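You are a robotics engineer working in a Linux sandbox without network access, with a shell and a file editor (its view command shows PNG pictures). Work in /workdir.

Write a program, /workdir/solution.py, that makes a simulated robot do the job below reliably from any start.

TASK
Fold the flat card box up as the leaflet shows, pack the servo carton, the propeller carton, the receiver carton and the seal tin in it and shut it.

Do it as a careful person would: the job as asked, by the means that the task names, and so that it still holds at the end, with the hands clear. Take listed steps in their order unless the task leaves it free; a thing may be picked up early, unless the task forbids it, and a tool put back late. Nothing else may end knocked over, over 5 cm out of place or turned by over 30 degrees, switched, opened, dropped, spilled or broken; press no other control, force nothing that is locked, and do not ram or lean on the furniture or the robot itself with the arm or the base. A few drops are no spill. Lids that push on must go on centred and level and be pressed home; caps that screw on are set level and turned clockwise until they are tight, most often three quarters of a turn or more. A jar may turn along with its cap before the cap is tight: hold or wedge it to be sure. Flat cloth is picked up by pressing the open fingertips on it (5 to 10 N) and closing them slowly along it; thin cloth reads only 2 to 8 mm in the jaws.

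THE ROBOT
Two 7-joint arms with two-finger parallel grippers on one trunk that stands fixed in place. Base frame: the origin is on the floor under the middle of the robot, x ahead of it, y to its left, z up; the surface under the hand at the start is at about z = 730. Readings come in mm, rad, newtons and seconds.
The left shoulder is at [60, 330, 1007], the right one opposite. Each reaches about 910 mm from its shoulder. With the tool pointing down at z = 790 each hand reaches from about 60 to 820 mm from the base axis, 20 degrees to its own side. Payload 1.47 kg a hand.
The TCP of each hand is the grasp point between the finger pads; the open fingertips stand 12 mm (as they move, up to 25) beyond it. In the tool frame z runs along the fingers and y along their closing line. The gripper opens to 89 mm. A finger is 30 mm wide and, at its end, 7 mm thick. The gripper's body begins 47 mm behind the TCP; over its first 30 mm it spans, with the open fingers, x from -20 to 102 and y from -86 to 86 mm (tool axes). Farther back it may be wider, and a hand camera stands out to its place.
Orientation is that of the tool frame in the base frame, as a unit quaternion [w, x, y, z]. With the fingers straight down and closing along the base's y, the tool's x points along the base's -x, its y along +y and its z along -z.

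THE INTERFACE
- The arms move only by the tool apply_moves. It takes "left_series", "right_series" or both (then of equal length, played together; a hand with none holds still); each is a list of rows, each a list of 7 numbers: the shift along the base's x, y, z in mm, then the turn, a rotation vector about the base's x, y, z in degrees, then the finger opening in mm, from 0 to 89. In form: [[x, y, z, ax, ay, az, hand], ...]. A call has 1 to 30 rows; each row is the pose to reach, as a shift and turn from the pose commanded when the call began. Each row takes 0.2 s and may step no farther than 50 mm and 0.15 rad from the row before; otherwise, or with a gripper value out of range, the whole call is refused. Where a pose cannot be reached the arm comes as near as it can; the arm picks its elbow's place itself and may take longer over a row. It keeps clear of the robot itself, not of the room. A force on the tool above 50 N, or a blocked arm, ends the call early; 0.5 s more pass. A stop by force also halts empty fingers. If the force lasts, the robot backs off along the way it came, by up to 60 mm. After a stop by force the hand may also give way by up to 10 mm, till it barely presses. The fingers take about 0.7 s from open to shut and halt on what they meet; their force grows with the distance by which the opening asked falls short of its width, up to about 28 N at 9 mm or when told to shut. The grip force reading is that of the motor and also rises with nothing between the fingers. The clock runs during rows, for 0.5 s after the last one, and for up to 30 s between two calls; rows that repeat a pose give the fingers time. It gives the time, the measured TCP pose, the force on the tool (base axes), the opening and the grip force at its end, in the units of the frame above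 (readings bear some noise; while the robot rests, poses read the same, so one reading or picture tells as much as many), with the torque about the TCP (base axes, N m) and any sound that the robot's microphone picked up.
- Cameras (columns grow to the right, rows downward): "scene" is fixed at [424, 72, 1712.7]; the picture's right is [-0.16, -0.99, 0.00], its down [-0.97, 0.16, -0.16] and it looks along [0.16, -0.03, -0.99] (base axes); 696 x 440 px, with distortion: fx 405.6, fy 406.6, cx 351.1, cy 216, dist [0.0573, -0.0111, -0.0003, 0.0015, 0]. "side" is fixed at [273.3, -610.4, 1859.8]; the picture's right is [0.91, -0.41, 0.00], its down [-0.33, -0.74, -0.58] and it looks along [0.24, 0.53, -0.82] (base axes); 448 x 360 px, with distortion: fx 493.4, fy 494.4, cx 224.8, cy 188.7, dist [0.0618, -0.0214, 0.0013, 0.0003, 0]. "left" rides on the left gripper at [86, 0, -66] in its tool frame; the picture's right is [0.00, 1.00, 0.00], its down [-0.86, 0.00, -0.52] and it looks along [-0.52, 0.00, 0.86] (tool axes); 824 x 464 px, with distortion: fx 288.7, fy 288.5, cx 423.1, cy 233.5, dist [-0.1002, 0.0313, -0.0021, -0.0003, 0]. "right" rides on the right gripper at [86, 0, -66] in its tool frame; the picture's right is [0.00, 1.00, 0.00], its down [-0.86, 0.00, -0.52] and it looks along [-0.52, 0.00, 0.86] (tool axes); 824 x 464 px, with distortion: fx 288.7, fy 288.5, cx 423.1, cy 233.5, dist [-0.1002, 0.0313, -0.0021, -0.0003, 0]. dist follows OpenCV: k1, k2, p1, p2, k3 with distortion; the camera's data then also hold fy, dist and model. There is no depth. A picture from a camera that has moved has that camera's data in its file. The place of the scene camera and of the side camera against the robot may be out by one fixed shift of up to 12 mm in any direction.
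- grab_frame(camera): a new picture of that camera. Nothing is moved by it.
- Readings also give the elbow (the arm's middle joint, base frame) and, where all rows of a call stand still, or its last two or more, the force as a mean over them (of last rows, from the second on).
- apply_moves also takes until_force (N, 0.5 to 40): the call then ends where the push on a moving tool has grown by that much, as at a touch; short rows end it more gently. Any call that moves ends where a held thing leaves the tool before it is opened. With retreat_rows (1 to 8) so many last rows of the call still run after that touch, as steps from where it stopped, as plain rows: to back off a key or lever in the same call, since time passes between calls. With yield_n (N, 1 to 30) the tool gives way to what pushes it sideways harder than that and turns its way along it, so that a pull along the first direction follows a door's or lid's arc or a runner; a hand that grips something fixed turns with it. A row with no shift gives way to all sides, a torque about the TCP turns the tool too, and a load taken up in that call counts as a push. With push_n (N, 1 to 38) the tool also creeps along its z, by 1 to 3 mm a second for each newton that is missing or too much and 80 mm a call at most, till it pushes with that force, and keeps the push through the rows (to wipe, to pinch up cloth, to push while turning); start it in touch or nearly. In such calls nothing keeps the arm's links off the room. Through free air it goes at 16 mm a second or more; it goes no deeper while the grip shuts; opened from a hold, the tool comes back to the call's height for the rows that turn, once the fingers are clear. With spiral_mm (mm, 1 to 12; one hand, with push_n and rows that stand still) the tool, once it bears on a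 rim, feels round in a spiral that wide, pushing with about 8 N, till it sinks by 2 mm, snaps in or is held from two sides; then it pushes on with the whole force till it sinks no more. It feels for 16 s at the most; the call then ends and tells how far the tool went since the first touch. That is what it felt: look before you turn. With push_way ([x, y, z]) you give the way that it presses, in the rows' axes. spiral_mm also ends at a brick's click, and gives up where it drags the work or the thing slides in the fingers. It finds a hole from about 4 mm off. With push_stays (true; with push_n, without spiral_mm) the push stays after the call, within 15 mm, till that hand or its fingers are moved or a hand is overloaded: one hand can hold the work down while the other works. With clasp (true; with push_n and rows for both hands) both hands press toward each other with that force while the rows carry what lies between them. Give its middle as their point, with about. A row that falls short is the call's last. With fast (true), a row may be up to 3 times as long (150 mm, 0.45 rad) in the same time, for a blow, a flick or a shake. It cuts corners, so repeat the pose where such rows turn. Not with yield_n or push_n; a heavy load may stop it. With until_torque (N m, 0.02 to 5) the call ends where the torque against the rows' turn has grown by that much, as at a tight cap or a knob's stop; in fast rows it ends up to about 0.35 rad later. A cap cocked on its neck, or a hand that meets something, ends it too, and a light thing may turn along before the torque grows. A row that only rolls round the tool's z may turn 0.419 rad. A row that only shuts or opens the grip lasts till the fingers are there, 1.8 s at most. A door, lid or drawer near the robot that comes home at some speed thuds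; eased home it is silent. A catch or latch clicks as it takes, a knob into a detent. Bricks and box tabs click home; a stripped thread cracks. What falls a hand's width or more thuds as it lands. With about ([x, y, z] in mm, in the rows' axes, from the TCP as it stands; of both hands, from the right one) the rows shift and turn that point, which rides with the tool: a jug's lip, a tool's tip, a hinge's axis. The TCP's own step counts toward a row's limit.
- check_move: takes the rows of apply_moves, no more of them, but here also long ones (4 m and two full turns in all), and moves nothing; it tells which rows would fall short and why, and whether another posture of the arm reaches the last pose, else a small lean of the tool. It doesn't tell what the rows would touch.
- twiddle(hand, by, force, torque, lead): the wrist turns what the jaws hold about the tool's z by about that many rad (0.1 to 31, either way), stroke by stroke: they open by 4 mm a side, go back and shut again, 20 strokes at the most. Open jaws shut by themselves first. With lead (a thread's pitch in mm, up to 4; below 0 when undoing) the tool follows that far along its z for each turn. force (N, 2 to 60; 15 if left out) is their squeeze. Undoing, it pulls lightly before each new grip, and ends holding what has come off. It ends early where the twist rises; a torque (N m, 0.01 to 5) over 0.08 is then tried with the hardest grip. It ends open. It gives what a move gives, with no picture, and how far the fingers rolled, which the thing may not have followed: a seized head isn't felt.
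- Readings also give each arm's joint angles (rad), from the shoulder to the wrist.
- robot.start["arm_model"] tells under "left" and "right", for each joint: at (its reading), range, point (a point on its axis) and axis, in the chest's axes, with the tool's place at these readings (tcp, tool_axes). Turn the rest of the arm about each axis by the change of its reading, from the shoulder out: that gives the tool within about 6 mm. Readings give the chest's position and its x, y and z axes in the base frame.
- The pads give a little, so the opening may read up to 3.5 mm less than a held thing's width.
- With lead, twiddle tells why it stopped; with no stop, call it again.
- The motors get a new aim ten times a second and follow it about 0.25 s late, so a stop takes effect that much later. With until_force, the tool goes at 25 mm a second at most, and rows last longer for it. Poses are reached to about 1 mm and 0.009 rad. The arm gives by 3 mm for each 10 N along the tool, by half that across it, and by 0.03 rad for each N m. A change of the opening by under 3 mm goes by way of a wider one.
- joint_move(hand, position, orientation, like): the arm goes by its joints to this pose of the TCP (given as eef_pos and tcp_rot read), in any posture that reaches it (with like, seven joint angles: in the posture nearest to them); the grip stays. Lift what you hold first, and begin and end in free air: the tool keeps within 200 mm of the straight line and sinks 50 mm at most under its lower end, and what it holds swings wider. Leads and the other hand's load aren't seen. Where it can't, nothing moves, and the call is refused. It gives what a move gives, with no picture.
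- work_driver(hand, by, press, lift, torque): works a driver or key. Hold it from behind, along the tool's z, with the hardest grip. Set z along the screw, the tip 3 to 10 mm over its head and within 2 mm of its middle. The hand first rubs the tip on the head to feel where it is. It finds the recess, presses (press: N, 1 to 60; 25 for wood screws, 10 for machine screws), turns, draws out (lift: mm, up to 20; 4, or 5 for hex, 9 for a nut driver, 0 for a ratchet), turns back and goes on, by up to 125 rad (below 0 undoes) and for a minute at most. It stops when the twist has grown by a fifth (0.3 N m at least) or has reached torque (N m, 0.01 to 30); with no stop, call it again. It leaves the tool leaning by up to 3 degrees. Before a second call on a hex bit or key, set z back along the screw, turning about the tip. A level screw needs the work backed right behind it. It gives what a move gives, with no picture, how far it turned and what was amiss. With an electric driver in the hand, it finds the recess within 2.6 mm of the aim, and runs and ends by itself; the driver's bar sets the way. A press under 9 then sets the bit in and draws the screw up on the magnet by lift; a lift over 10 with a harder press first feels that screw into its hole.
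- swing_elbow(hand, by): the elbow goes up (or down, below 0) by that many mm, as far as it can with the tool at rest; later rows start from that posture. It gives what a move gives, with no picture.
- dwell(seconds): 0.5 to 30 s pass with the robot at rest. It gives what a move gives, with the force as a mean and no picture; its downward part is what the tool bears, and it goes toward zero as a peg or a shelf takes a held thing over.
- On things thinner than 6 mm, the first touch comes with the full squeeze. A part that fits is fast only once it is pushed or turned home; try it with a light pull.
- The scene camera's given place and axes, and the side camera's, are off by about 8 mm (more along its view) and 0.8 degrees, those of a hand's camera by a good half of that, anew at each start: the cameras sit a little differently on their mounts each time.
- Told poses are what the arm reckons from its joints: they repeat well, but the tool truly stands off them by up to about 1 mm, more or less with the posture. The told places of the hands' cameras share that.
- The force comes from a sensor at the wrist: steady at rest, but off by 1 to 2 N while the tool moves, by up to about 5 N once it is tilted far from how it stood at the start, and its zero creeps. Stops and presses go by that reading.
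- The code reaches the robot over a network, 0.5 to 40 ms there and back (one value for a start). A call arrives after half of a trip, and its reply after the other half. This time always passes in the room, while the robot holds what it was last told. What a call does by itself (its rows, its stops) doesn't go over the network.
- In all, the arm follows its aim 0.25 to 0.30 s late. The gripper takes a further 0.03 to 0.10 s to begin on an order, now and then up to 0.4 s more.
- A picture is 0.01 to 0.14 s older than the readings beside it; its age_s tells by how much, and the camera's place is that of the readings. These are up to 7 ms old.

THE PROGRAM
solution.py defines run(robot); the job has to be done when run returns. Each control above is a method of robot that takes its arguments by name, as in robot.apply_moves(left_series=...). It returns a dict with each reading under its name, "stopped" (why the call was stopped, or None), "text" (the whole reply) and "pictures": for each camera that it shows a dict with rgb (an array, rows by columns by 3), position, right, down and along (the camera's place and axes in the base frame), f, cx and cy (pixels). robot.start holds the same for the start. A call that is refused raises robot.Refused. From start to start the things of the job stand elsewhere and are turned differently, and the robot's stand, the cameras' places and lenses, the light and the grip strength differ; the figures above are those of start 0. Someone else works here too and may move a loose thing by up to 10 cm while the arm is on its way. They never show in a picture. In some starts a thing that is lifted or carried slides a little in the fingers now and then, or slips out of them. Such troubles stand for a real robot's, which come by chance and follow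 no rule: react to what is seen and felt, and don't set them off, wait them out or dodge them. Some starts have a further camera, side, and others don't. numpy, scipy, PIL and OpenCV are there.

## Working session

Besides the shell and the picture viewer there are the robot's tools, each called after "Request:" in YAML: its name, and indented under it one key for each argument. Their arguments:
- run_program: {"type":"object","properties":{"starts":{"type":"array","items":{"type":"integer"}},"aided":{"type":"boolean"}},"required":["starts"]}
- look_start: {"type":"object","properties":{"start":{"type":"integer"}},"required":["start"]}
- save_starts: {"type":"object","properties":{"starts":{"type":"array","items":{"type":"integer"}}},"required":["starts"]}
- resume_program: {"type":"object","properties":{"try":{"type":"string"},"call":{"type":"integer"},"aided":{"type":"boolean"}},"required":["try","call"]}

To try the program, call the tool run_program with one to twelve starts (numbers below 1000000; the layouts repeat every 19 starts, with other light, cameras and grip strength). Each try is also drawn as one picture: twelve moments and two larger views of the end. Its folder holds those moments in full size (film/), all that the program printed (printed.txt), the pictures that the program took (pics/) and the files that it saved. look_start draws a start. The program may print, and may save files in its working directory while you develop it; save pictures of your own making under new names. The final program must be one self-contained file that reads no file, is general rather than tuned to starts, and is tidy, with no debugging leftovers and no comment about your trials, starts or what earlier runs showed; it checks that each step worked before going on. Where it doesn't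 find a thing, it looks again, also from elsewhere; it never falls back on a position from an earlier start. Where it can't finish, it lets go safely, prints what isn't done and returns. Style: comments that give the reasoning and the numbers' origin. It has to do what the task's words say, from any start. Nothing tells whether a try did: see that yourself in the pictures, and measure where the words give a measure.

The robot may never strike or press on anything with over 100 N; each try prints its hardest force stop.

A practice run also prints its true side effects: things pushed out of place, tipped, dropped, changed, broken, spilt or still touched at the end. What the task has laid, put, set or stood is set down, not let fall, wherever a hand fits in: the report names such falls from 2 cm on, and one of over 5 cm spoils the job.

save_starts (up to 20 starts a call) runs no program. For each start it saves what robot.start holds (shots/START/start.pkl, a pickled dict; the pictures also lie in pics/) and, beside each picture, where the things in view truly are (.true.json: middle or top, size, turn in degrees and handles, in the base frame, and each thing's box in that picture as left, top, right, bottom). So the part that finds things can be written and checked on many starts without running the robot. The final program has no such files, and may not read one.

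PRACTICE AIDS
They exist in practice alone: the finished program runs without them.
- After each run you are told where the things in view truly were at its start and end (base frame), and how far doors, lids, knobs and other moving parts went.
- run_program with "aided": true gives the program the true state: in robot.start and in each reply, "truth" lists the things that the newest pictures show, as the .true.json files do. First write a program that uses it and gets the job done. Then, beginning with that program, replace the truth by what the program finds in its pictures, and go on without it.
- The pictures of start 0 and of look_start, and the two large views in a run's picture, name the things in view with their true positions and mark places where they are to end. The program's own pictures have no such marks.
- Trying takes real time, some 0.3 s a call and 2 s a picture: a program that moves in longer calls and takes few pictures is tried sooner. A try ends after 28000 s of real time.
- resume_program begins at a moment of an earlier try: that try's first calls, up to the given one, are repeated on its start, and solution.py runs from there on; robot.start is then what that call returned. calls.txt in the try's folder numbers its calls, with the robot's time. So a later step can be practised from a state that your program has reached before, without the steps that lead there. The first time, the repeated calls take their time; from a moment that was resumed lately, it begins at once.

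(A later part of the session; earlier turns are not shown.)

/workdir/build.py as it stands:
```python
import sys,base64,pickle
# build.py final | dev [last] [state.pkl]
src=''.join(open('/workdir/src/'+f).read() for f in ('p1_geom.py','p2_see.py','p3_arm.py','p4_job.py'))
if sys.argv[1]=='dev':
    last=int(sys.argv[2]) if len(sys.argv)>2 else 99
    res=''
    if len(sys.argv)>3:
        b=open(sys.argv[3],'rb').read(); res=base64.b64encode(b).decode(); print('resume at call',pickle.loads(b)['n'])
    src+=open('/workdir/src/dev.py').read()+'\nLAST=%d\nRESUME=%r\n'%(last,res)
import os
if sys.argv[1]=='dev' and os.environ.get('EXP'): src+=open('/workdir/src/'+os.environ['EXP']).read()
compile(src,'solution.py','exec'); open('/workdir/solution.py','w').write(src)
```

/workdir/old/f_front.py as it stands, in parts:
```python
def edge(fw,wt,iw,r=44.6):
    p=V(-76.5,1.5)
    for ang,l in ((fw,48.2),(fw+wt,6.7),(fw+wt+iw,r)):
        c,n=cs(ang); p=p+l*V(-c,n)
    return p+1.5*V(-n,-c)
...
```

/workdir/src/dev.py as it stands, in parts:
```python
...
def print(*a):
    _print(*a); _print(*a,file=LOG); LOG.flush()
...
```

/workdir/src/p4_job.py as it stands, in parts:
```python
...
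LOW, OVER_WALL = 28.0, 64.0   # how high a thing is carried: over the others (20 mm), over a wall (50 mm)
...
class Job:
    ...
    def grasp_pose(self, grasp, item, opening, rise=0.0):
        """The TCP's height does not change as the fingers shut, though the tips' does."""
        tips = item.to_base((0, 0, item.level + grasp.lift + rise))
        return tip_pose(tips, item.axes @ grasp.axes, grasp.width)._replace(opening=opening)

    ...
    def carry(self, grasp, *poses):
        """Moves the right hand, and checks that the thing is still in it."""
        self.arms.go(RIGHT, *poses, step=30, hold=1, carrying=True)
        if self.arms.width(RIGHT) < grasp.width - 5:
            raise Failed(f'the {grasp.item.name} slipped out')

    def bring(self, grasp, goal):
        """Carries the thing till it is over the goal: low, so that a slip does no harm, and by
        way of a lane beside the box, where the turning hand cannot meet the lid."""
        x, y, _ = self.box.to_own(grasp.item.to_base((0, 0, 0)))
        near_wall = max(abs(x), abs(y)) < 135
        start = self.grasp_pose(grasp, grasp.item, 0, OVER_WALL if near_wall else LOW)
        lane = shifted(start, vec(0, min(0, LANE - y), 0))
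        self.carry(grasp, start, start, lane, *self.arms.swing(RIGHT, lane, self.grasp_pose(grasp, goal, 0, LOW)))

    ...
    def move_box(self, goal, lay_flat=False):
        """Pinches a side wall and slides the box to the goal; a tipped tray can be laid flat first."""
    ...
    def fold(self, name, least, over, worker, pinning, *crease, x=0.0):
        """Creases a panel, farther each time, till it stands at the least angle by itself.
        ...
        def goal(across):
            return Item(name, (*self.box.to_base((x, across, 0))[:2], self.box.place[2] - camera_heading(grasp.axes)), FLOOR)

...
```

```bash
cd /workdir && sed -n 1000,1507p solution.py
```

```text
        self.bring_back()
        self.arms.travel({hand: pose(-70)}, LOOK_HEIGHT - 20)
        self.check_place(OTHER[hand])
        self.arms.go(hand, pose(-5), step=20, hold=1)
        self.arms.go(hand, pose(7), step=3, hold=2)   # the arm's give makes about 10 N of that
        # Friction then holds against the 11 N of a hook; the force stop is at 50 N.
        self.arms.go(hand, self.arms.aim[hand], hold=2, push_n=25, push_stays=True, push_way=[0, 0, -1])
        self.check_place(OTHER[hand])

    def release(self, worker):
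        """The working hand goes up first, so that the box is pinned as long as it is near."""
        pose = self.arms.aim[worker]
        self.arms.go(worker, shifted(pose, UP * max(0, TABLE + 110 - pose.position[2])))
        self.withdraw(OTHER[worker])

    def box_is_at(self, place, slack=1):
        """The places are planned with 8 mm and 4 degrees to spare."""
        return (np.abs(self.box.place - place) < slack * vec(8, 8, 4)).all()

    def bring_back(self):
        """The box may have been moved from the place where the arms reach all of it."""
        if self.station is not None and not self.box_is_at(self.station, 3):
            self.move_box(self.station)

    def move_box(self, goal, lay_flat=False):
        """Pinches a side wall and slides the box to the goal; a tipped tray can be laid flat first."""
        hand = LEFT if self.box.angles['left side'] else RIGHT

        def done():
            return self.box_is_at(goal) and not (lay_flat and self.box.angles['tray'] > 5)

        def action(_):
            tipped = self.box.angles['tray']
            end = 0 if lay_flat else tipped

            def pose(place, angle, opening, rise=0.0):
                box, (c, s) = Box(place), cos_sin(angle)
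                axes = hand_axes(0, angle - tipped / 2)
                # The tips go half way down the wall, which is above the packed things.
                point = vec(HALF_LENGTH - 80 * c + 26 * s, SIGN[hand] * HALF_WIDTH, HALF_CARD + 80 * s + 26 * c)
                return tip_pose(box.to_base(point - rise * axes[:, 2]), box.axes @ axes, 3)._replace(opening=opening)

            self.arms.travel({hand: pose(self.box.place, tipped, 40, 55),
                              OTHER[hand]: self.lookout(OTHER[hand], y=220)}, LOOK_HEIGHT)
            self.check_place(OTHER[hand])
            place = self.box.place
            self.arms.go(hand, pose(place, tipped, 40, 40), pose(place, tipped, 40), step=15)
            self.arms.grip(hand, 0)
            if not 0.5 < self.arms.width(hand) < 6:   # one layer of card
                raise Failed('the fingers did not shut on the wall')
            self.box = Box(goal, {**self.box.angles, 'tray': end, 'back wall': self.box.angles['back wall'] + tipped - end})
            # It is raised by 1.5 mm, so that it glides.
            self.arms.go(hand, *(pose(place, a, 0, 1.5) for a in steps(tipped, end, 4)),
                         *(pose(p, end, 0, 1.5) for p in np.linspace(place, goal, 10)), pose(goal, end, 0), step=10, hold=1)
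            self.arms.grip(hand, 28)
            self.arms.go(hand, pose(goal, end, 28, 60), step=15)

        self.until('the box cannot be moved', done, action)
        self.station = goal

    # ------------------------------------------------------------ creases

    def feel_table(self, hand, pose):
        """The tips' height when they just touch the table; pose(z) is a spot clear of the card."""
        self.arms.travel({hand: pose(8)}, LOOK_HEIGHT - 20)
        if not self.arms.go(hand, pose(-4), step=2, until_force=3):
            raise Failed('the table was not felt')
        height = self.tip(hand)[2]
        if height > 2.2:   # more than the arm's error, less than the card
            raise Failed('the fingers came down on something')
        self.arms.go(hand, pose(height + 0.1))
        return height + 0.1

    def crease(self, hand, name, length, along, hook_camera, push_camera, over):
        """Folds a panel that lies on the table, with the shut fingers, to the angle over.

        Nothing fits under flat card. So the fingers press against its edge and rise, and
        friction takes the edge along. It springs back, but stays open enough for the
        fingers to get under it, and from there they push it over.

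        length is the panel's, from hinge to edge, and along shifts the spot along the hinge.
        The two cameras are the hand's headings while it hooks and while it pushes."""
        panel = PANELS[name]
        out = heading(panel.heading)
        hinge = vec(*panel.hinge, 0) + along
        narrow = (-PAD_HALF * round(cos_sin(hook_camera - panel.heading)[0]), 0, 0)
        contact = length - 11   # where the fingers bear on the panel, from its hinge
        table = 0.0

        def hook(distance, height):
            return self.at(hinge + distance * out + height * UP, hand_axes(hook_camera), 0, narrow)

        def push(angle):
            c, s = cos_sin(angle)
            camera = np.interp(angle, [55, 90], [hook_camera, push_camera])
            if angle <= 90:   # the edge runs up the fingers' side
                distance = length * c + HALF_CARD + finger_reach(*cos_sin(camera - panel.heading))
                height, lean = min(length * s - 10, contact), 0
            elif (push_camera - panel.heading) % 180 == 0:   # a pad's corner bears on the panel
                distance, height, lean = contact * c + HALF_CARD * s + PAD_HALF, contact * s + HALF_CARD * (1 - c), 0
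            else:   # a pad's round end does, once the bar behind it is clear
                distance = contact * c + (HALF_CARD + PAD_END) * s + PAD_END + np.interp(angle, [90, 125], [FINGER - PAD, 0])
                height = contact * s + HALF_CARD - (HALF_CARD + PAD_END) * c - PAD_END
                lean = np.interp(angle, [90, 130], [0, 10])
            return self.at(hinge + distance * out + (table + height) * UP, hand_axes(camera, lean, panel.heading))

        angle = self.box.angles[name]
        if angle < 45:   # too low for the fingers to come down behind it
            table = self.feel_table(hand, lambda z: hook(length + 8, z))
            if angle < 8:   # and too flat for them to get under it
                self.arms.go(hand, hook(length - 4, table), step=2, hold=2)
                # Where the fingers halt is the edge, which corrects the cameras' error.
                hinge = hinge + ((self.tip(hand, narrow) - hinge) @ out + 0.3 - length) * out
                # The arm's give turns 8.5 mm of overlap into about 11 N on the edge.
                arc = [(length - 8.5) * vec(*cos_sin(a)) for a in steps(0, 45, 3)]
                self.arms.go(hand, hook(length - 8.5, table), step=2, hold=1)
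                self.arms.go(hand, *(hook(d, table + z) for d, z in arc), hold=1)
                self.arms.go(hand, hook(length + 10, 35), step=8)
                self.arms.go(hand, hook(length + 10, table + 1), step=8)
            self.arms.go(hand, hook(length, table + 1), hook(length - 3, table + 2), step=6, hold=1)
            self.arms.go(hand, *(hook(length * cos_sin(a)[0] - 3, length * cos_sin(a)[1] - 8) for a in steps(15, 55, 5)))
            angle = 60
        else:
            angle = min(angle - 10, 85)
            clear = self.box.axes @ out * 10
            self.arms.travel({hand: shifted(push(angle), clear + 50 * UP)}, LOOK_HEIGHT - 20)
            self.arms.go(hand, shifted(push(angle), clear), step=15)
        self.arms.go(hand, *(push(a) for a in steps(angle, over, 8)), step=10, hold=2)
        self.arms.wait(25)   # the crease goes on setting while it is held
        self.arms.go(hand, *(push(a) for a in steps(over, 90, 10)), shifted(push(90), self.box.axes @ out * 22), hold=1)

    def fold(self, name, least, over, worker, pinning, *crease, x=0.0):
        """Creases a panel, farther each time, till it stands at the least angle by itself.
        pinning holds the arguments of pin for the other hand, crease those of crease."""
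        def action(attempt):
            self.pin(OTHER[worker], *pinning)
            self.crease(worker, name, *crease, min(over + 6 * attempt * (self.box.angles[name] > 45), 168))
            self.release(worker)

        self.until(f'the {name} is not folded', lambda: self.box.angles[name] >= least, action,
                   [{name: angle} for angle in range(0, 126, 5)], x)

    def fold_sides(self):
        # A crease keeps about 0.6 of the angle that it was bent to. The sides should not
        # pass square, or the inner wall and the wings would land on them.
        for hand in (RIGHT, LEFT):
            sign = SIGN[hand]
            self.fold(hand + ' side', 80, 155, hand, ((0, -58 * sign), -90 * sign, 15), 48.4, 0, 90 * sign, 90 * sign)
            self.box.angles.update({hand + ' front ear': -10, hand + ' back ear': -10})   # they lag behind their side
            if hand == RIGHT:   # now there is a wall to take it by
                self.move_box(self.places['tray'])

    def sweep_ear(self, hand, end, over):
        """The shut fingers go round the ear's upright hinge, outside it, and press it past square."""
        sign = SIGN[hand]
        # Pressing an ear over bends its side back out to about 82 degrees.
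        side = turn((1, 0, 0), sign * (min(self.box.angles[hand + ' side'], 82) - 90))

        def pose(angle, spare=0.0, height=13.0):
            # 36 mm from the hinge the ear has its full height still; the tips stay 10 mm over the floor.
            c, s = cos_sin(angle)
            point = vec(end * 73.3, 0, height) + 36 * vec(end * c, -sign * s, 0)
            point += (HALF_CARD + finger_reach(s, c) + spare) * vec(end * s, sign * c, 0)
            return self.at(vec(0, sign * HALF_WIDTH, HALF_CARD) + side @ point, side @ hand_axes(0))

        start = self.box.angles[hand + (' back ear' if end > 0 else ' front ear')] - 15
        self.arms.travel({hand: pose(start, 9, 70)}, 75)
        if self.arms.go(hand, pose(start, 9), step=10, until_force=8):
            raise Failed('the fingers came down on an ear')
        self.arms.go(hand, *(pose(a) for a in steps(start, over, 10)), hold=2)
        self.arms.wait(6)
        self.arms.go(hand, *(pose(a) for a in steps(over, 70, 10)), pose(70, 5), pose(70, 5, 75))

    def fold_ears(self):
        """From 70 degrees on, the front and back wall push the ears the rest of the way."""
        for hand, sign in SIGN.items():
            ears = {hand + ' back ear': 1, hand + ' front ear': -1}

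            def action(attempt):
                self.pin(OTHER[hand], (0, -58 * sign), -90 * sign, 15)
                for name, end in ears.items():
                    if self.box.angles[name] < 70:
                        self.sweep_ear(hand, end, 152 + 4 * attempt)
                self.release(hand)

            angles = (-10, 15, 35, 55, 70, 85, 100)
            self.until(f'the {hand} ears are not folded in', lambda: min(self.box.angles[e] for e in ears) >= 70, action,
                       [dict(zip(ears, (a, b))) for a in angles for b in angles])

    # ------------------------------------------------------------ the front wall

    @staticmethod
    def on_inner_wall(wall, top, inner, along, off=HALF_CARD):
        """(x, z) of a point this far along the inner wall and off its middle plane, outward."""
        point = vec(-HALF_LENGTH, HALF_CARD)
        for angle, length in ((wall, WALL), (wall + top, WALL_TOP), (wall + top + inner, along)):
            c, s = cos_sin(angle)
            point = point + length * vec(-c, s)
        return point - off * vec(s, c)

    def curl_front(self):
        """Front wall, wall top and inner wall share a bend and so spring back flat from a
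        small one; the edge must not be let go. One finger lifts a tab by friction, then the
        hand rolls so that the other finger's tip is well under the edge and takes over."""
        opening, apart = 45, 45 + PAD   # wide enough for a roll of 15 degrees to lower the second tip by 13 mm

        def pose(x, z, second=False, roll=0.0, yaw=0.0):
            # The first finger meets the middle of the left tab, the second the edge between the tabs.
            return self.at((x, 40 - apart * second, z), turn(UP, yaw) @ hand_axes(0, roll, -90), opening,
                           (PAD_HALF, apart * (second - 0.5), 0))

        # The tab's edge is at x = -179. The finger feels the table 8 mm off it, then the edge itself.
        table = self.feel_table(RIGHT, lambda z: pose(-187, z))
        self.arms.go(RIGHT, pose(-175, table), step=2, hold=2)
        error = self.tip(RIGHT, (PAD_HALF, 0, 0))[0] - 0.3 + 179
        # The three creases bend by 1 : 0.9 : 0.85, as their distances from the edge do.
        arc = [self.on_inner_wall(a, 0.9 * a, 0.85 * a, INNER_WALL + TAB) + vec(error + 5.5, table) for a in range(9)]
        self.arms.go(RIGHT, pose(*arc[0]), step=2, hold=1)
        self.arms.go(RIGHT, *(pose(*point) for point in arc[1:]), hold=2)
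        self.arms.go(RIGHT, *(pose(*arc[-1], roll=roll) for roll in steps(3, 15, 3)), hold=1)
        # The yaw brings the second finger 7 mm in under the edge. It then rises 14 mm below the edge's arc.
        self.arms.go(RIGHT, *(pose(*arc[-1], roll=15, yaw=yaw) for yaw in steps(2, 8, 2)), hold=1)
        arc = [self.on_inner_wall(a, 0.8 * a, 0.7 * a, INNER_WALL) + vec(error + 4, -14) for a in steps(12, 48, 6)]
        self.arms.go(RIGHT, *(pose(*point, True, 15, 8) for point in arc), step=4, hold=2)
        self.arms.go(RIGHT, pose(-200, 75, True, 15), step=10)

    def raise_front(self):
        """Stands the curled wall up. The open fingers end with one outside the front wall and
        one on the inner wall. They tilt only as they move off from the robot, since the left
        shoulder may be near."""
        def pose(x, z, tilt, finger=1):
            return self.at((x, PINCH_Y, z), hand_axes(-90, tilt, 180), 45, (0, -finger * (22.5 + PAD_END), PAD_END))

        self.arms.travel({RIGHT: pose(-195, 113, 0)}, 100)
        self.check_place(RIGHT, [{}] + CURLED)   # the box creeps a few mm under the curling
        if self.box.angles['wall top'] + self.box.angles['inner wall'] < 55:
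            # The inner wall sticks up, and is pushed along. The two upper creases take half of the bend each.
            path = [pose(-195, 33, 0)]
            for wall, bend, tilt in ((25, 16, 8), (45, 25, 14), (70, 38, 20), (90, 50, 20), (90, 70, 20)):
                path.append(pose(*self.on_inner_wall(wall, bend / 2, bend / 2, 36, HALF_CARD + PAD_END), tilt))
        else:   # it was rolled before and points inward, so the outer finger has to push
            path = [pose(-150, 100, 20, -1)]
            for wall in steps(self.box.angles['front wall'] - 10, 90, 8):
                c, s = cos_sin(wall)
                tilt = np.interp(wall, [50, 90], [35, 20])
                path.append(pose(-HALF_LENGTH - 46 * c - 5 * s, HALF_CARD + 46 * s - 5 * c, tilt, -1))
        self.arms.go(RIGHT, path[0], step=20)
        self.arms.go(RIGHT, *path[1:], step=6)

    def roll_front(self):
        """The inner finger pushes the inner wall over and down, till the two fingers pinch the double wall."""
        def pose(bend):
            # The finger works toward the edge, for the most leverage in the pinch.
            along, tilt = np.interp(bend, [100, 150], [36, 41]), np.interp(bend, [90, 150], [20, 6])
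            x, z = self.on_inner_wall(90, bend / 2, bend / 2, along, HALF_CARD + PAD_END)
            opening = (x + HALF_LENGTH + HALF_CARD + PAD_END) / cos_sin(tilt)[0] - PAD
            return self.at((x, PINCH_Y, z), hand_axes(-90, tilt, 180), opening, (0, -opening / 2 - PAD_END, PAD_END))

        def pinch(x, z, opening=0):
            return self.at((x, PINCH_Y, z), hand_axes(-90), opening)

        self.arms.go(RIGHT, *(pose(bend) for bend in steps(90, 150, 10)), step=3, hold=2)
        self.arms.go(RIGHT, pinch(-70, 15, 22), step=3, hold=1)   # the double wall's middle will be at x = -73
        # The tabs drag on the floor before they reach their slots. A pull toward the robot
        # adds to the grip, and each new grip, low down, takes them a little farther.
        self.arms.go(RIGHT, pinch(-76, 15), step=3, hold=3)
        for _ in range(6):
            if self.arms.width(RIGHT) < 10.5:   # the double wall is 9.7 mm thick
                return
            self.arms.go(RIGHT, pinch(-72, 9, self.arms.width(RIGHT) + 2), hold=2)
            self.arms.go(RIGHT, pinch(-77, 9), hold=3)
        if self.arms.width(RIGHT) > 12:
            raise Failed('the inner wall does not come up to the front wall')

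    def seat_tabs(self):
        """The right hand keeps the tabs over their slots, with a light grip and no pull. The
        left leaves its pin and presses on the wall top, leaning away from the other hand."""
        def pose(x, y, z):
            return self.at((x, y, z), hand_axes(0, 45, 90), 0, (0, -PAD_END, PAD_END))

        self.arms.go(RIGHT, self.arms.measured(RIGHT)._replace(opening=6), hold=1)
        self.withdraw(LEFT)
        x = self.tip(RIGHT)[0]
        self.arms.go(LEFT, pose(50, 75, 100), pose(x, 65, 85), step=25, hold=1)
        self.arms.sync(LEFT)
        self.arms.go(LEFT, pose(x, 60, 59), step=8, hold=1)   # 4 mm over the wall
        for push in (18, 26, 34):   # no harder than the tabs need
            self.arms.go(LEFT, self.arms.aim[LEFT], hold=5, push_n=push, push_stays=True, push_way=[0, 0, -1])
            if 'click' in self.arms.heard:
                break
        self.arms.grip(RIGHT, 25)

    def fold_front(self):
        """The tabs cannot be seen in their slots, so it is their click that tells."""
        def done():
            return self.box.angles['front wall'] > 85 and 'click' in self.arms.heard

        def action(_):
            self.pin(LEFT, (45, 0), 0, 22)   # leaning as far as the back ears allow
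            if self.box.angles['front wall'] < 12:
                self.curl_front()
            self.raise_front()
            self.roll_front()
            self.seat_tabs()
            self.release(RIGHT)

        self.arms.heard = ''
        self.until('the front wall is not locked', done, action, CURLED + [ROLLED])

    # ------------------------------------------------------------ the lid

    def fold_back(self):
        """The back wall is too short to hook with the lid on it. Instead the lid is pinned
        and the tray is tipped up on end about the same crease."""
        def pose(angle, overlap):
            # A fingertip bears on the front wall, 35 mm up it. The overlap gives the friction that lifts it.
            c, s = cos_sin(angle)
            radius = 2 * HALF_LENGTH + HALF_CARD + PAD_END - overlap
            return self.at((HALF_LENGTH - radius * c + 35 * s, -45, HALF_CARD + radius * s + 35 * c),
                           hand_axes(-90, 10 * c, 180), 0, (0, -PAD_END, PAD_END))

        def action(_):
            self.pin(LEFT, (205, 58), 90, 20)
            start = self.box.angles['tray']
            self.arms.travel({RIGHT: pose(start, -15)}, LOOK_HEIGHT - 20)
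            self.arms.go(RIGHT, pose(start, 3), step=3, hold=1)
            self.arms.go(RIGHT, *(pose(a, np.interp(a, [0, 30], [3, 5])) for a in steps(start, 90, 3)), hold=2)
            self.arms.wait(20)
            self.arms.go(RIGHT, *(pose(a, 3) for a in steps(85, 35, 5)), pose(35, -25), hold=1)
            self.release(RIGHT)

        self.move_box(self.places['lid'])
        # The crease keeps some 40 degrees, and either the tray or the lid stays up; shutting bends it the rest of the way.
        self.until('the back wall is not creased', lambda: self.box.angles['tray'] > 28, action,
                   [{'tray': angle * up, 'back wall': angle * (1 - up)} for angle in range(0, 71, 4) for up in (1, 0)], 100)

    def fold_lid(self):
        """The wings must stand about square, or they land on the sides when the lid is shut. The
        flap must stay short of square: its rubbing on the front wall keeps the lid shut."""
        def pinning(worker):   # on the lid's far side, with 6 mm between the finger links and the wing there
            return (170, -48 * SIGN[worker]), -90 * SIGN[worker], 25, 60

        for _ in range(2):   # the second round is for a wing that has opened again meanwhile
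            for hand in (RIGHT, LEFT):
                # The camera is inward for the hook, clear of what stands beside the box, and then turns away.
                self.fold(hand + ' wing', 86, 162, hand, pinning(hand), 39.5, vec(195, 0, 0), -90 * SIGN[hand], 0, x=130)
            self.fold('flap', 55, 130, LEFT, pinning(LEFT), 39.8, vec(0, 35, 0), 0, 0, x=130)
        self.move_box(self.places['lid'], lay_flat=True)

    # ------------------------------------------------------------ packing and shutting

    def check_packing(self, tidy):
        """Looks into the box from right over it. What is not in there stays to be packed. So
        does a thing that has fallen in, if tidy is asked for and the fingers can get at it."""
        self.arms.travel({RIGHT: self.at((0, 26, 150), hand_axes(-90), OPEN)}, LOOK_HEIGHT)   # no wall hides the floor from here
        view, loose = self.view(RIGHT), []
        inside = FINE.draw([self.box.to_base(prism(rectangle(-66, 70, -80, 80), 0, 0))]) > 0
        for name, kind in KINDS.items():
            patch = FINE.xy[inside & (view.from_above(view.match(kind.colour), FINE, kind.height) > 0.7)]
            is_in = len(patch) * FINE.cell ** 2 > 120   # mm2: half of what the tin shows if it stands on its rim
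            if is_in and name not in self.loose:
                continue
            item = find_item(view, name)
            if item:
                self.items[name] = Item(name, item.place, FLOOR * is_in)
            elif is_in:   # it is on edge or aslant; the others have to keep off it
                self.items[name] = Item(name, (*patch.mean(0), 0), FLOOR)
            if not is_in or (tidy and item and self.plan_grasp(self.items[name]).cost < TOUCHING):
                loose.append(name)
        self.loose = loose

    def pack_one(self, name):
        grasp = self.pick(name)
        if not grasp.packs:   # it is set down where it can be taken the right way
            self.park(grasp)
            return
        x, y = KINDS[name].slot

        def goal(across):
            return Item(name, (*self.box.to_base((x, across, 0))[:2], self.box.place[2] - camera_heading(grasp.axes)), FLOOR)

        def room(across):   # 55 mm between two middles is enough
            return min([55] + [goal(across).distance(other) for other in self.items.values() if other.name != name])

        y = max((y, -y), key=room)   # the far slot while it is free, so that nothing is carried over a packed thing
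        self.bring(grasp, goal(LANE))
        try:
            self.check_place(LEFT)
        except Failed:
            self.park(grasp._replace(item=goal(LANE)))
            raise
        self.carry(grasp, *(self.grasp_pose(grasp, goal(across), 0, OVER_WALL) for across in (-150, -150, y)))
        self.put(grasp, goal(y))
        self.loose.remove(name)

    def pack(self):
        def effort(name):   # near things first, which clears the way for the others
            return self.plan_grasp(self.items[name]).cost + self.items[name].distance(self.box) / 5

        self.find_items(KINDS)
        for attempt in range(2 * TRIES):
            try:
                self.bring_back()
                self.arms.travel({LEFT: self.lookout(LEFT, y=240)})
                for _ in range(3 * len(KINDS)):
                    if self.loose:
                        self.pack_one(min(self.loose, key=effort))
            except Failed as trouble:
                self.recover(trouble)
                self.look()
                self.arms.travel({LEFT: self.lookout(LEFT, y=240)})
            self.check_packing(tidy=attempt < TRIES)
            if not self.loose:
                return
        raise Failed('not packed: ' + ', '.join(self.loose))

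    def press_wings(self):
        """Bends the raised lid's wings in again, both at once so that the box stays where it is."""
        def pose(hand, angle):
            axes, shift = Box(self.box.place, {**self.box.angles, hand + ' wing': angle}).frames()[hand + ' wing']
            # A pad's corner bears on the wing's outside, 28 mm from the crease; the lean clears the flap.
            point = axes @ vec(205, SIGN[hand] * (79.5 + 28), 0) + shift
            return self.at(point, hand_axes(90 * SIGN[hand], 30), 0, (-PAD_HALF, 0, 0))

        self.arms.travel({hand: pose(hand, 40) for hand in SIGN}, LOOK_HEIGHT)
        self.arms.move({hand: [pose(hand, a) for a in steps(40, 130, 5)] for hand in SIGN}, hold=2)
        self.arms.wait(20)
        self.arms.move({hand: [pose(hand, a) for a in steps(130, 40, 10)] for hand in SIGN}, hold=1)
        self.look()

    def shut_lid(self, attempt):
        """The left hand pushes the lid up and over while the right keeps the box from sliding.
        Then the right tucks the flap in behind the front wall, and presses the lid home."""
        far_corner, near_corner = (-PAD_HALF, 0, 0), (PAD_HALF, 0, 0)

        def on_lid(back, lid, along, off=0.0):
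            """(x, z) of a point on the lid's outside, this far along it and off it."""
            c, s = cos_sin(back + lid)
            return vec(HALF_LENGTH, HALF_CARD) + WALL * vec(*cos_sin(back)) + along * vec(c, s) + (HALF_CARD + off) * vec(s, -c)

        def left(back, lid, along=110.0, off=0.0):
            x, z = on_lid(back, lid, along, off)
            if back + lid < 90:   # till it is upright the lid's end runs up the fingers' side
                x, z = on_lid(back, lid, LID_LENGTH, -HALF_CARD) + vec(HALF_CARD + off, -30)
            return self.at((x, 0, z), hand_axes(0), 0, far_corner)

        def right(x, z, touch=far_corner):
            return self.at((x, 0, z), hand_axes(180, 20), 0, touch)

        def on_flap(lid, flap):
            c, s = cos_sin(90 + lid + flap)
            x, z = on_lid(90, lid, LID_LENGTH, -HALF_CARD) + 30 * vec(c, s) + HALF_CARD * vec(s, -c)
            return right(x, max(z, 59))   # 59 keeps the tips over the front wall

        if attempt:   # a wing that has opened lands on its side wall, and holds the lid up
            self.press_wings()
        self.bring_back()
        back = self.box.angles['back wall']
        self.arms.travel({RIGHT: self.at((-110, -150, LOOK_HEIGHT), hand_axes(180))})
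        self.arms.travel({RIGHT: right(-100, 35)}, 110)
        self.check_place(LEFT)
        self.arms.travel({LEFT: left(back, 0, off=30)}, LOOK_HEIGHT)
        self.arms.go(RIGHT, right(-79, 35), step=8, hold=1)   # just touching the front wall
        self.arms.go(LEFT, *(left(*shape) for shape in ((back, 0), (60, 2), (80, 6), (90, 15), (90, 30), (90, 45))),
                     left(90, 50, 85), left(90, 55, 55), step=8, hold=1)
        # From here on the left hand's push points down enough to hold the box by itself.
        self.arms.go(RIGHT, right(-110, 35), right(-110, 105), hold=1)
        # With the lid at 63 degrees the flap swings clear over the front wall, and can be bent in past square.
        self.arms.go(LEFT, left(90, 63, 55), step=4, hold=1)
        self.arms.go(RIGHT, *(on_flap(63, a) for a in steps(40, 105, 5)), step=8, hold=1)
        lids = (68, 72, 76, 80)   # by the last of these the flap's edge is behind the wall
        self.arms.move({LEFT: [left(90, a, 55) for a in lids],
                        RIGHT: [on_flap(a, min(105, 182 - a)) for a in lids]}, step=2, hold=1)
        self.arms.go(RIGHT, right(-90, 62), right(-110, 100), step=10)
        self.arms.go(LEFT, *(left(90, a, 55) for a in (84, 87, 90)), step=1.5, hold=1)
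        # The shut lid's top is at z = 51, so 49 presses it home; it is held so while its creases set.
        self.arms.go(RIGHT, right(-60, 100, near_corner), right(-60, 62, near_corner), hold=1)
        self.arms.go(RIGHT, right(-60, 49, near_corner), step=2, hold=2)
        self.arms.go(LEFT, left(90, 90, 55, 80), step=10)
        self.arms.wait(10)
        self.arms.go(RIGHT, right(-60, 60, near_corner), step=3)
        self.arms.go(RIGHT, right(-60, 120, near_corner), self.at((-110, -150, LOOK_HEIGHT), hand_axes(180)))

    def shut(self):
        """The two angles add up to 180 degrees when the lid lies level."""
        self.move_box(self.places['shut'])
        shapes = [{'back wall': back, 'lid': lid} for back in (45, 60, 75, 89) for lid in (0, 15, 30, 45, 60, 70, 80, 85, 90)]
        self.until('the lid is not shut', lambda: self.box.angles['back wall'] + self.box.angles['lid'] > 174,
                   self.shut_lid, shapes)


STEPS = ((Job.survey, 'finding the things'), (Job.make_room, 'making room'),
         (Job.fold_sides, 'folding the sides'), (Job.fold_ears, 'folding the ears'), (Job.fold_front, 'folding the front wall'),
         (Job.fold_back, 'folding the back wall'), (Job.fold_lid, 'folding the wings and the flap'),
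         (Job.pack, 'packing'), (Job.shut, 'shutting the lid'))


def run(robot):
    job = Job(robot)
    for number, (step, _) in enumerate(STEPS):
        try:
            step(job)
        except (Failed, robot.Refused) as trouble:
            print(f'Stopped: {trouble}. Not done:', ', '.join(text for _, text in STEPS[number:]))
            job.let_go(str(trouble))
            return
    print('The box is folded, packed and shut.')
```

```bash
cd /workdir && python3 - <<'E'
p='src/p4_job.py'
s=open(p).read()
def rep(a,b):
    global s
    assert s.count(a)==1,(s.count(a),a)
    s=s.replace(a,b)
rep("""        near_wall = max(abs(x), abs(y)) < 135
""","""        near_wall = max(abs(x), abs(y)) < 135   # the box's 84 mm and a thing's length
""")
rep("""        self.carry(grasp, start, start, lane,""","""        # The arm lags its aim by about a row, so a pose given twice keeps it from cutting that corner.
        self.carry(grasp, start, start, lane,""")
rep("""        self.carry(grasp, *(self.grasp_pose(grasp, goal(across), 0, OVER_WALL) for across in (-150, -150, y)))
""","""        # It has its full height 66 mm outside the wall, where neither it nor a finger can catch on the edge.
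        self.carry(grasp, *(self.grasp_pose(grasp, goal(across), 0, OVER_WALL) for across in (-150, -150, y)))
""")
rep("""            self.fold(hand + ' side', 80, 155,""","""            # The pin is on the far half of the floor, clear of the side (48.4 mm long) as it comes over.
            self.fold(hand + ' side', 80, 155,""")
rep("""        for _ in range(2):   # the second round""","""        # A wing is 39.5 mm long and has its middle at x = 195; the flap is 39.8 mm long.
        for _ in range(2):   # the second round""")
rep("""        self.move_box(self.places['shut'])
        shapes =""","""        self.move_box(self.places['shut'])
        # At 6 degrees short of that, the flap is two thirds of the way down behind the front wall.
        shapes =""")
open(p,'w').write(s)
E
python3 - <<'E'
import numpy as np
# flap depth behind the front wall with the lid 6 degrees short of level
print('lid edge rises', 142.8*np.sin(np.radians(6)), 'flap in', (39.8-142.8*np.sin(np.radians(6)))/39.8)
E
cd /workdir && python3 build.py final && python3 - <<'E'
import ast
a=ast.dump(ast.parse(open('/workdir/solution.py').read()))
b=ast.dump(ast.parse(open('/workdir/good/sol_054_final.py').read()))
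print('same code:',a==b)
E
awk 'length>130' solution.py | wc -l; diff solution.py good/sol_054_final.py
```

```text
lid edge rises 14.926664554620917 flap in 0.6249581770195749
same code: True
0
890c890
<         near_wall = max(abs(x), abs(y)) < 135   # the box's 84 mm and a thing's length
---
>         near_wall = max(abs(x), abs(y)) < 135
893d892
<         # The arm lags its aim by about a row, so a pose given twice keeps it from cutting that corner.
1149d1147
<             # The pin is on the far half of the floor, clear of the side (48.4 mm long) as it comes over.
1345d1342
<         # A wing is 39.5 mm long and has its middle at x = 195; the flap is 39.8 mm long.
1395d1391
<         # It has its full height 66 mm outside the wall, where neither it nor a finger can catch on the edge.
1491d1486
<         # At 6 degrees short of that, the flap is two thirds of the way down behind the front wall.
```

```bash
cd /workdir && sed -i 's/# At 6 degrees short of that, the flap is two thirds of the way down behind the front wall\./# Within 6 degrees of level, 25 of the flap'"'"'s 40 mm are down behind the front wall./' src/p4_job.py && python3 build.py final && python3 -m py_compile solution.py && grep -n "Within 6" solution.py && python3 - <<'E'
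import ast
print('same code:',ast.dump(ast.parse(open('/workdir/solution.py').read()))==ast.dump(ast.parse(open('/workdir/good/sol_054_final.py').read())))
E
cp solution.py good/sol_056_final.py; rm -rf good/src_056; cp -r src good/src_056; python3 -c "print([(s,s%19) for s in [1234,20011,31416,77777,123457,250002,314159,480013,555555,654321,808080,999983]])"
```

```text
1491:        # Within 6 degrees of level, 25 of the flap's 40 mm are down behind the front wall.
same code: True
[(1234, 18), (20011, 4), (31416, 9), (77777, 10), (123457, 14), (250002, 0), (314159, 13), (480013, 16), (555555, 14), (654321, 18), (808080, 10), (999983, 13)]
```

Request:
run_program:
  starts: [19005,38006,57007,76008,31416,77777,190011,380012,314159,123457,480013,654321]

```text
start 19005: the program ran to its end; ended at 931 s after 410 calls; force stops 0; side effects: none; picture: runs/056_start19005/film.png
truly, at the start (base frame, mm): flat card box middle [424.0, 156.0, 731.0], turned -75.0 degrees; servo carton middle [282.0, -158.0, 740.0], turned 179.0 degrees; flat card box inside top [426.0, 156.0, 733.0], turned -75.0 degrees; propeller carton middle [406.0, -58.0, 739.0], turned -86.0 degrees; receiver carton middle [595.0, 0.0, 739.0], turned 20.0 degrees; seal tin middle [561.0, -84.0, 739.0], turned -161.0 degrees; flat card box left side middle [396.0, 260.0, 731.0], turned to 0.0 degrees (shut 90.0, open 0.0); flat card box back wall middle [522.0, 182.0, 731.0], turned to -0.0 degrees (shut 90.0, open 0.0); flat card box front wall middle [327.0, 130.0, 731.0], turned to -0.0 degrees (shut 90.0, open 0.0); flat card box left back ear middle [493.0, 286.0, 731.0], turned to 0.0 degrees (shut 90.0, open 0.0); flat card box left front ear middle [297.0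, 234.0, 731.0], turned to -0.0 degrees (shut 90.0, open 0.0); flat card box wall top middle [301.0, 123.0, 731.0], turned to 0.0 degrees (shut 90.0, open 0.0); flat card box right side middle [453.0, 52.0, 731.0], turned to 0.0 degrees (shut 90.0, open 0.0); blue test plug middle [437.0, 367.0, 736.0], turned 90.0 degrees; flat card box inner wall middle [275.0, 116.0, 731.0], turned to 0.0 degrees (shut 90.0, open 0.0); flat card box right back ear middle [549.0, 78.0, 731.0], turned to 0.0 degrees (shut 90.0, open 0.0)
truly, at the end (base frame, mm): flat card box middle [422.0, 110.0, 731.0], turned -90.0 degrees; servo carton middle [394.0, 144.0, 743.0], turned 180.0 degrees; flat card box inside top [424.0, 110.0, 733.0], turned -90.0 degrees; propeller carton middle [454.0, 147.0, 742.0], turned -91.0 degrees; receiver carton middle [394.0, 81.0, 742.0], turned 0.0 degrees; seal tin middle [454.0, 77.0, 742.0], turned 168.0 degrees; flat card box right lid wing middle [426.0, 31.0, 760.0], turned to 92.2 degrees (shut 90.0, open 0.0); flat card box left lid wing middle [427.0, 189.0, 760.0], turned to 93.1 degrees (shut 90.0, open 0.0); flat card box right side middle [422.0, 26.0, 756.0], turned to 89.8 degrees (shut 90.0, open 0.0); flat card box left side middle [423.0, 194.0, 756.0], turned to 89.6 degrees (shut 90.0, open 0.0); flat card box left back ear middle [496.0, 167.0, 756.0], turned to 89.4 degrees (shut 90.0, open 0.0); flat card box right back ear middle [496.0, 53.0, 756.0], turned to 89.4 degrees (shut 90.0, open 0.0); flat card box lid middle [429.0, 110.0, 779.0], turned to 93.3 degrees (shut 90.0, open 0.0); flat card box right front ear middle [349.0, 56.0, 756.0], turned to 89.6 degrees (shut 90.0, open 0.0); flat card box left front ear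 middle [349.0, 165.0, 756.0], turned to 89.6 degrees (shut 90.0, open 0.0); flat card box wall top middle [349.0, 110.0, 780.0], turned to 85.0 degrees (shut 90.0, open 0.0)
truly, parts that move: flat card box left side turns from 90 (shut) to 0 (open) degrees: 0 at the start, 0 to 147.7 on the way, 89.6 at the end; flat card box back wall turns from 90 (shut) to 0 (open) degrees: -0 at the start, -0.3 to 90.5 on the way, 87.4 at the end; flat card box front wall turns from 90 (shut) to 0 (open) degrees: -0 at the start, -0 to 90.6 on the way, 89.4 at the end; flat card box left back ear turns from 90 (shut) to 0 (open) degrees: 0 at the start, -32.7 to 151.2 on the way, 89.4 at the end; flat card box left front ear turns from 90 (shut) to 0 (open) degrees: -0 at the start, -32.7 to 148.3 on the way, 89.6 at the end; flat card box wall top turns from 90 (shut) to 0 (open) degrees: 0 at the start, 0 to 98 on the way, 85 at the end; flat card box right side turns from 90 (shut) to 0 (open) degrees: 0 at the start, 0 to 146.7 on the way, 89.8 at the end; flat card box inner wall turns from 90 (shut) to 0 (open) degrees: 0 at the start, 0 to 109.2 on the way, 94.1 at the end
The box is folded, packed and shut.

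start 38006: the program ran to its end; ended at 931 s after 407 calls; force stops 0; side effects: none; picture: runs/056_start38006/film.png
truly, at the start (base frame, mm): flat card box middle [447.0, 163.0, 731.0], turned -96.0 degrees; servo carton middle [294.0, -159.0, 740.0], turned 65.0 degrees; flat card box inside top [449.0, 163.0, 733.0], turned -96.0 degrees; propeller carton middle [355.0, -16.0, 739.0], turned -174.0 degrees; receiver carton middle [474.0, -173.0, 739.0], turned 169.0 degrees; seal tin middle [563.0, -130.0, 739.0], turned 88.0 degrees; flat card box left side middle [459.0, 271.0, 731.0], turned to 0.0 degrees (shut 90.0, open 0.0); flat card box left back ear middle [559.0, 259.0, 731.0], turned to 0.0 degrees (shut 90.0, open 0.0); flat card box back wall middle [547.0, 152.0, 731.0], turned to -0.0 degrees (shut 90.0, open 0.0); blue test plug middle [437.0, 367.0, 736.0], turned 90.0 degrees; flat card box left front ear middle [357.0, 282.0, 731.0], turned to -0.0 degrees (shut 90.0, open 0.0); flat card box front wall middle [347.0, 175.0, 731.0], turned to -0.0 degrees (shut 90.0, open 0.0); blue test plug middle [437.0, 413.0, 736.0], turned 90.0 degrees; flat card box wall top middle [320.0, 178.0, 731.0], turned to -0.0 degrees (shut 90.0, open 0.0); flat card box left lid wing middle [656.0, 238.0, 731.0], turned to 0.0 degrees (shut 90.0, open 0.0); flat card box inner wall middle [293.0, 181.0, 731.0], turned to -0.0 degrees (shut 90.0, open 0.0)
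truly, at the end (base frame, mm): flat card box middle [424.0, 110.0, 731.0], turned -90.0 degrees; servo carton middle [397.0, 143.0, 743.0], turned 0.0 degrees; flat card box inside top [426.0, 110.0, 733.0], turned -90.0 degrees; propeller carton middle [456.0, 145.0, 742.0], turned -180.0 degrees; receiver carton middle [397.0, 78.0, 742.0], turned 180.0 degrees; seal tin middle [456.0, 75.0, 742.0], turned 63.0 degrees; flat card box right lid wing middle [428.0, 30.0, 760.0], turned to 90.4 degrees (shut 90.0, open 0.0); flat card box left lid wing middle [428.0, 188.0, 760.0], turned to 93.9 degrees (shut 90.0, open 0.0); flat card box right side middle [424.0, 26.0, 756.0], turned to 89.7 degrees (shut 90.0, open 0.0); flat card box left side middle [424.0, 194.0, 756.0], turned to 89.7 degrees (shut 90.0, open 0.0); flat card box right back ear middle [497.0, 53.0, 756.0], turned to 89.5 degrees (shut 90.0, open 0.0); flat card box lid middle [431.0, 110.0, 779.0], turned to 93.3 degrees (shut 90.0, open 0.0); flat card box left back ear middle [497.0, 167.0, 756.0], turned to 89.4 degrees (shut 90.0, open 0.0); flat card box right front ear middle [350.0, 55.0, 756.0], turned to 89.6 degrees (shut 90.0, open 0.0); flat card box left front ear middle [350.0, 164.0, 756.0], turned to 89.6 degrees (shut 90.0, open 0.0); flat card box wall top middle [350.0, 110.0, 780.0], turned to 85.1 degrees (shut 90.0, open 0.0)
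truly, parts that move: flat card box left side turns from 90 (shut) to 0 (open) degrees: 0 at the start, 0 to 147.4 on the way, 89.7 at the end; flat card box left back ear turns from 90 (shut) to 0 (open) degrees: 0 at the start, -31.2 to 151.4 on the way, 89.4 at the end; flat card box back wall turns from 90 (shut) to 0 (open) degrees: -0 at the start, -0.2 to 90.5 on the way, 87.4 at the end; flat card box left front ear turns from 90 (shut) to 0 (open) degrees: -0 at the start, -31.3 to 149.4 on the way, 89.6 at the end; flat card box front wall turns from 90 (shut) to 0 (open) degrees: -0 at the start, -0 to 90.6 on the way, 89.4 at the end; flat card box wall top turns from 90 (shut) to 0 (open) degrees: -0 at the start, -0 to 98 on the way, 85.1 at the end; flat card box left lid wing turns from 90 (shut) to 0 (open) degrees: 0 at the start, 0 to 156.9 on the way, 93.9 at the end; flat card box inner wall turns from 90 (shut) to 0 (open) degrees: -0 at the start, -0 to 109.3 on the way, 94 at the end
The box is folded, packed and shut.

start 57007: the program ran to its end; ended at 963 s after 413 calls; force stops 0; side effects: none; picture: runs/056_start57007/film.png
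truly, at the start (base frame, mm): flat card box middle [498.0, 75.0, 731.0], turned -103.0 degrees; servo carton middle [376.0, -257.0, 740.0], turned -18.0 degrees; flat card box inside top [500.0, 75.0, 733.0], turned -103.0 degrees; propeller carton middle [422.0, -117.0, 739.0], turned -89.0 degrees; receiver carton middle [484.0, -111.0, 739.0], turned -82.0 degrees; seal tin middle [632.0, -196.0, 739.0], turned 23.0 degrees; flat card box left front ear middle [423.0, 203.0, 731.0], turned to -0.0 degrees (shut 90.0, open 0.0); flat card box front wall middle [400.0, 98.0, 731.0], turned to -0.0 degrees (shut 90.0, open 0.0); flat card box wall top middle [374.0, 104.0, 731.0], turned to -0.0 degrees (shut 90.0, open 0.0); flat card box left side middle [523.0, 180.0, 731.0], turned to 0.0 degrees (shut 90.0, open 0.0); flat card box inner wall middle [347.0, 110.0, 731.0], turned to -0.0 degrees (shut 90.0, open 0.0); blue test plug middle [487.0, 267.0, 736.0], turned 90.0 degrees; blue test lead middle [392.0, 291.0, 733.0]; blue test plug middle [487.0, 313.0, 736.0], turned 90.0 degrees; flat card box right front ear middle [374.0, -7.0, 731.0], turned to -0.0 degrees (shut 90.0, open 0.0); flat card box left back ear middle [621.0, 157.0, 731.0], turned to 0.0 degrees (shut 90.0, open 0.0)
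truly, at the end (base frame, mm): flat card box middle [425.0, 73.0, 731.0], turned -90.0 degrees; servo carton middle [398.0, 41.0, 743.0], turned 0.0 degrees; flat card box inside top [427.0, 73.0, 733.0], turned -90.0 degrees; propeller carton middle [457.0, 108.0, 742.0], turned -89.0 degrees; receiver carton middle [398.0, 104.0, 742.0], turned -179.0 degrees; seal tin middle [458.0, 37.0, 742.0], turned 12.0 degrees; flat card box right lid wing middle [430.0, -5.0, 761.0], turned to 92.6 degrees (shut 90.0, open 0.0); flat card box left lid wing middle [429.0, 152.0, 761.0], turned to 92.3 degrees (shut 90.0, open 0.0); flat card box right side middle [426.0, -11.0, 756.0], turned to 89.7 degrees (shut 90.0, open 0.0); flat card box left side middle [425.0, 158.0, 756.0], turned to 89.3 degrees (shut 90.0, open 0.0); blue test plug middle [487.0, 267.0, 736.0], turned 90.0 degrees; flat card box right back ear middle [499.0, 17.0, 756.0], turned to 89.4 degrees (shut 90.0, open 0.0); flat card box left back ear middle [499.0, 131.0, 756.0], turned to 89.4 degrees (shut 90.0, open 0.0); flat card box lid middle [432.0, 73.0, 779.0], turned to 92.7 degrees (shut 90.0, open 0.0); flat card box right front ear middle [352.0, 18.0, 756.0], turned to 89.6 degrees (shut 90.0, open 0.0); flat card box left front ear middle [352.0, 128.0, 756.0], turned to 89.6 degrees (shut 90.0, open 0.0)
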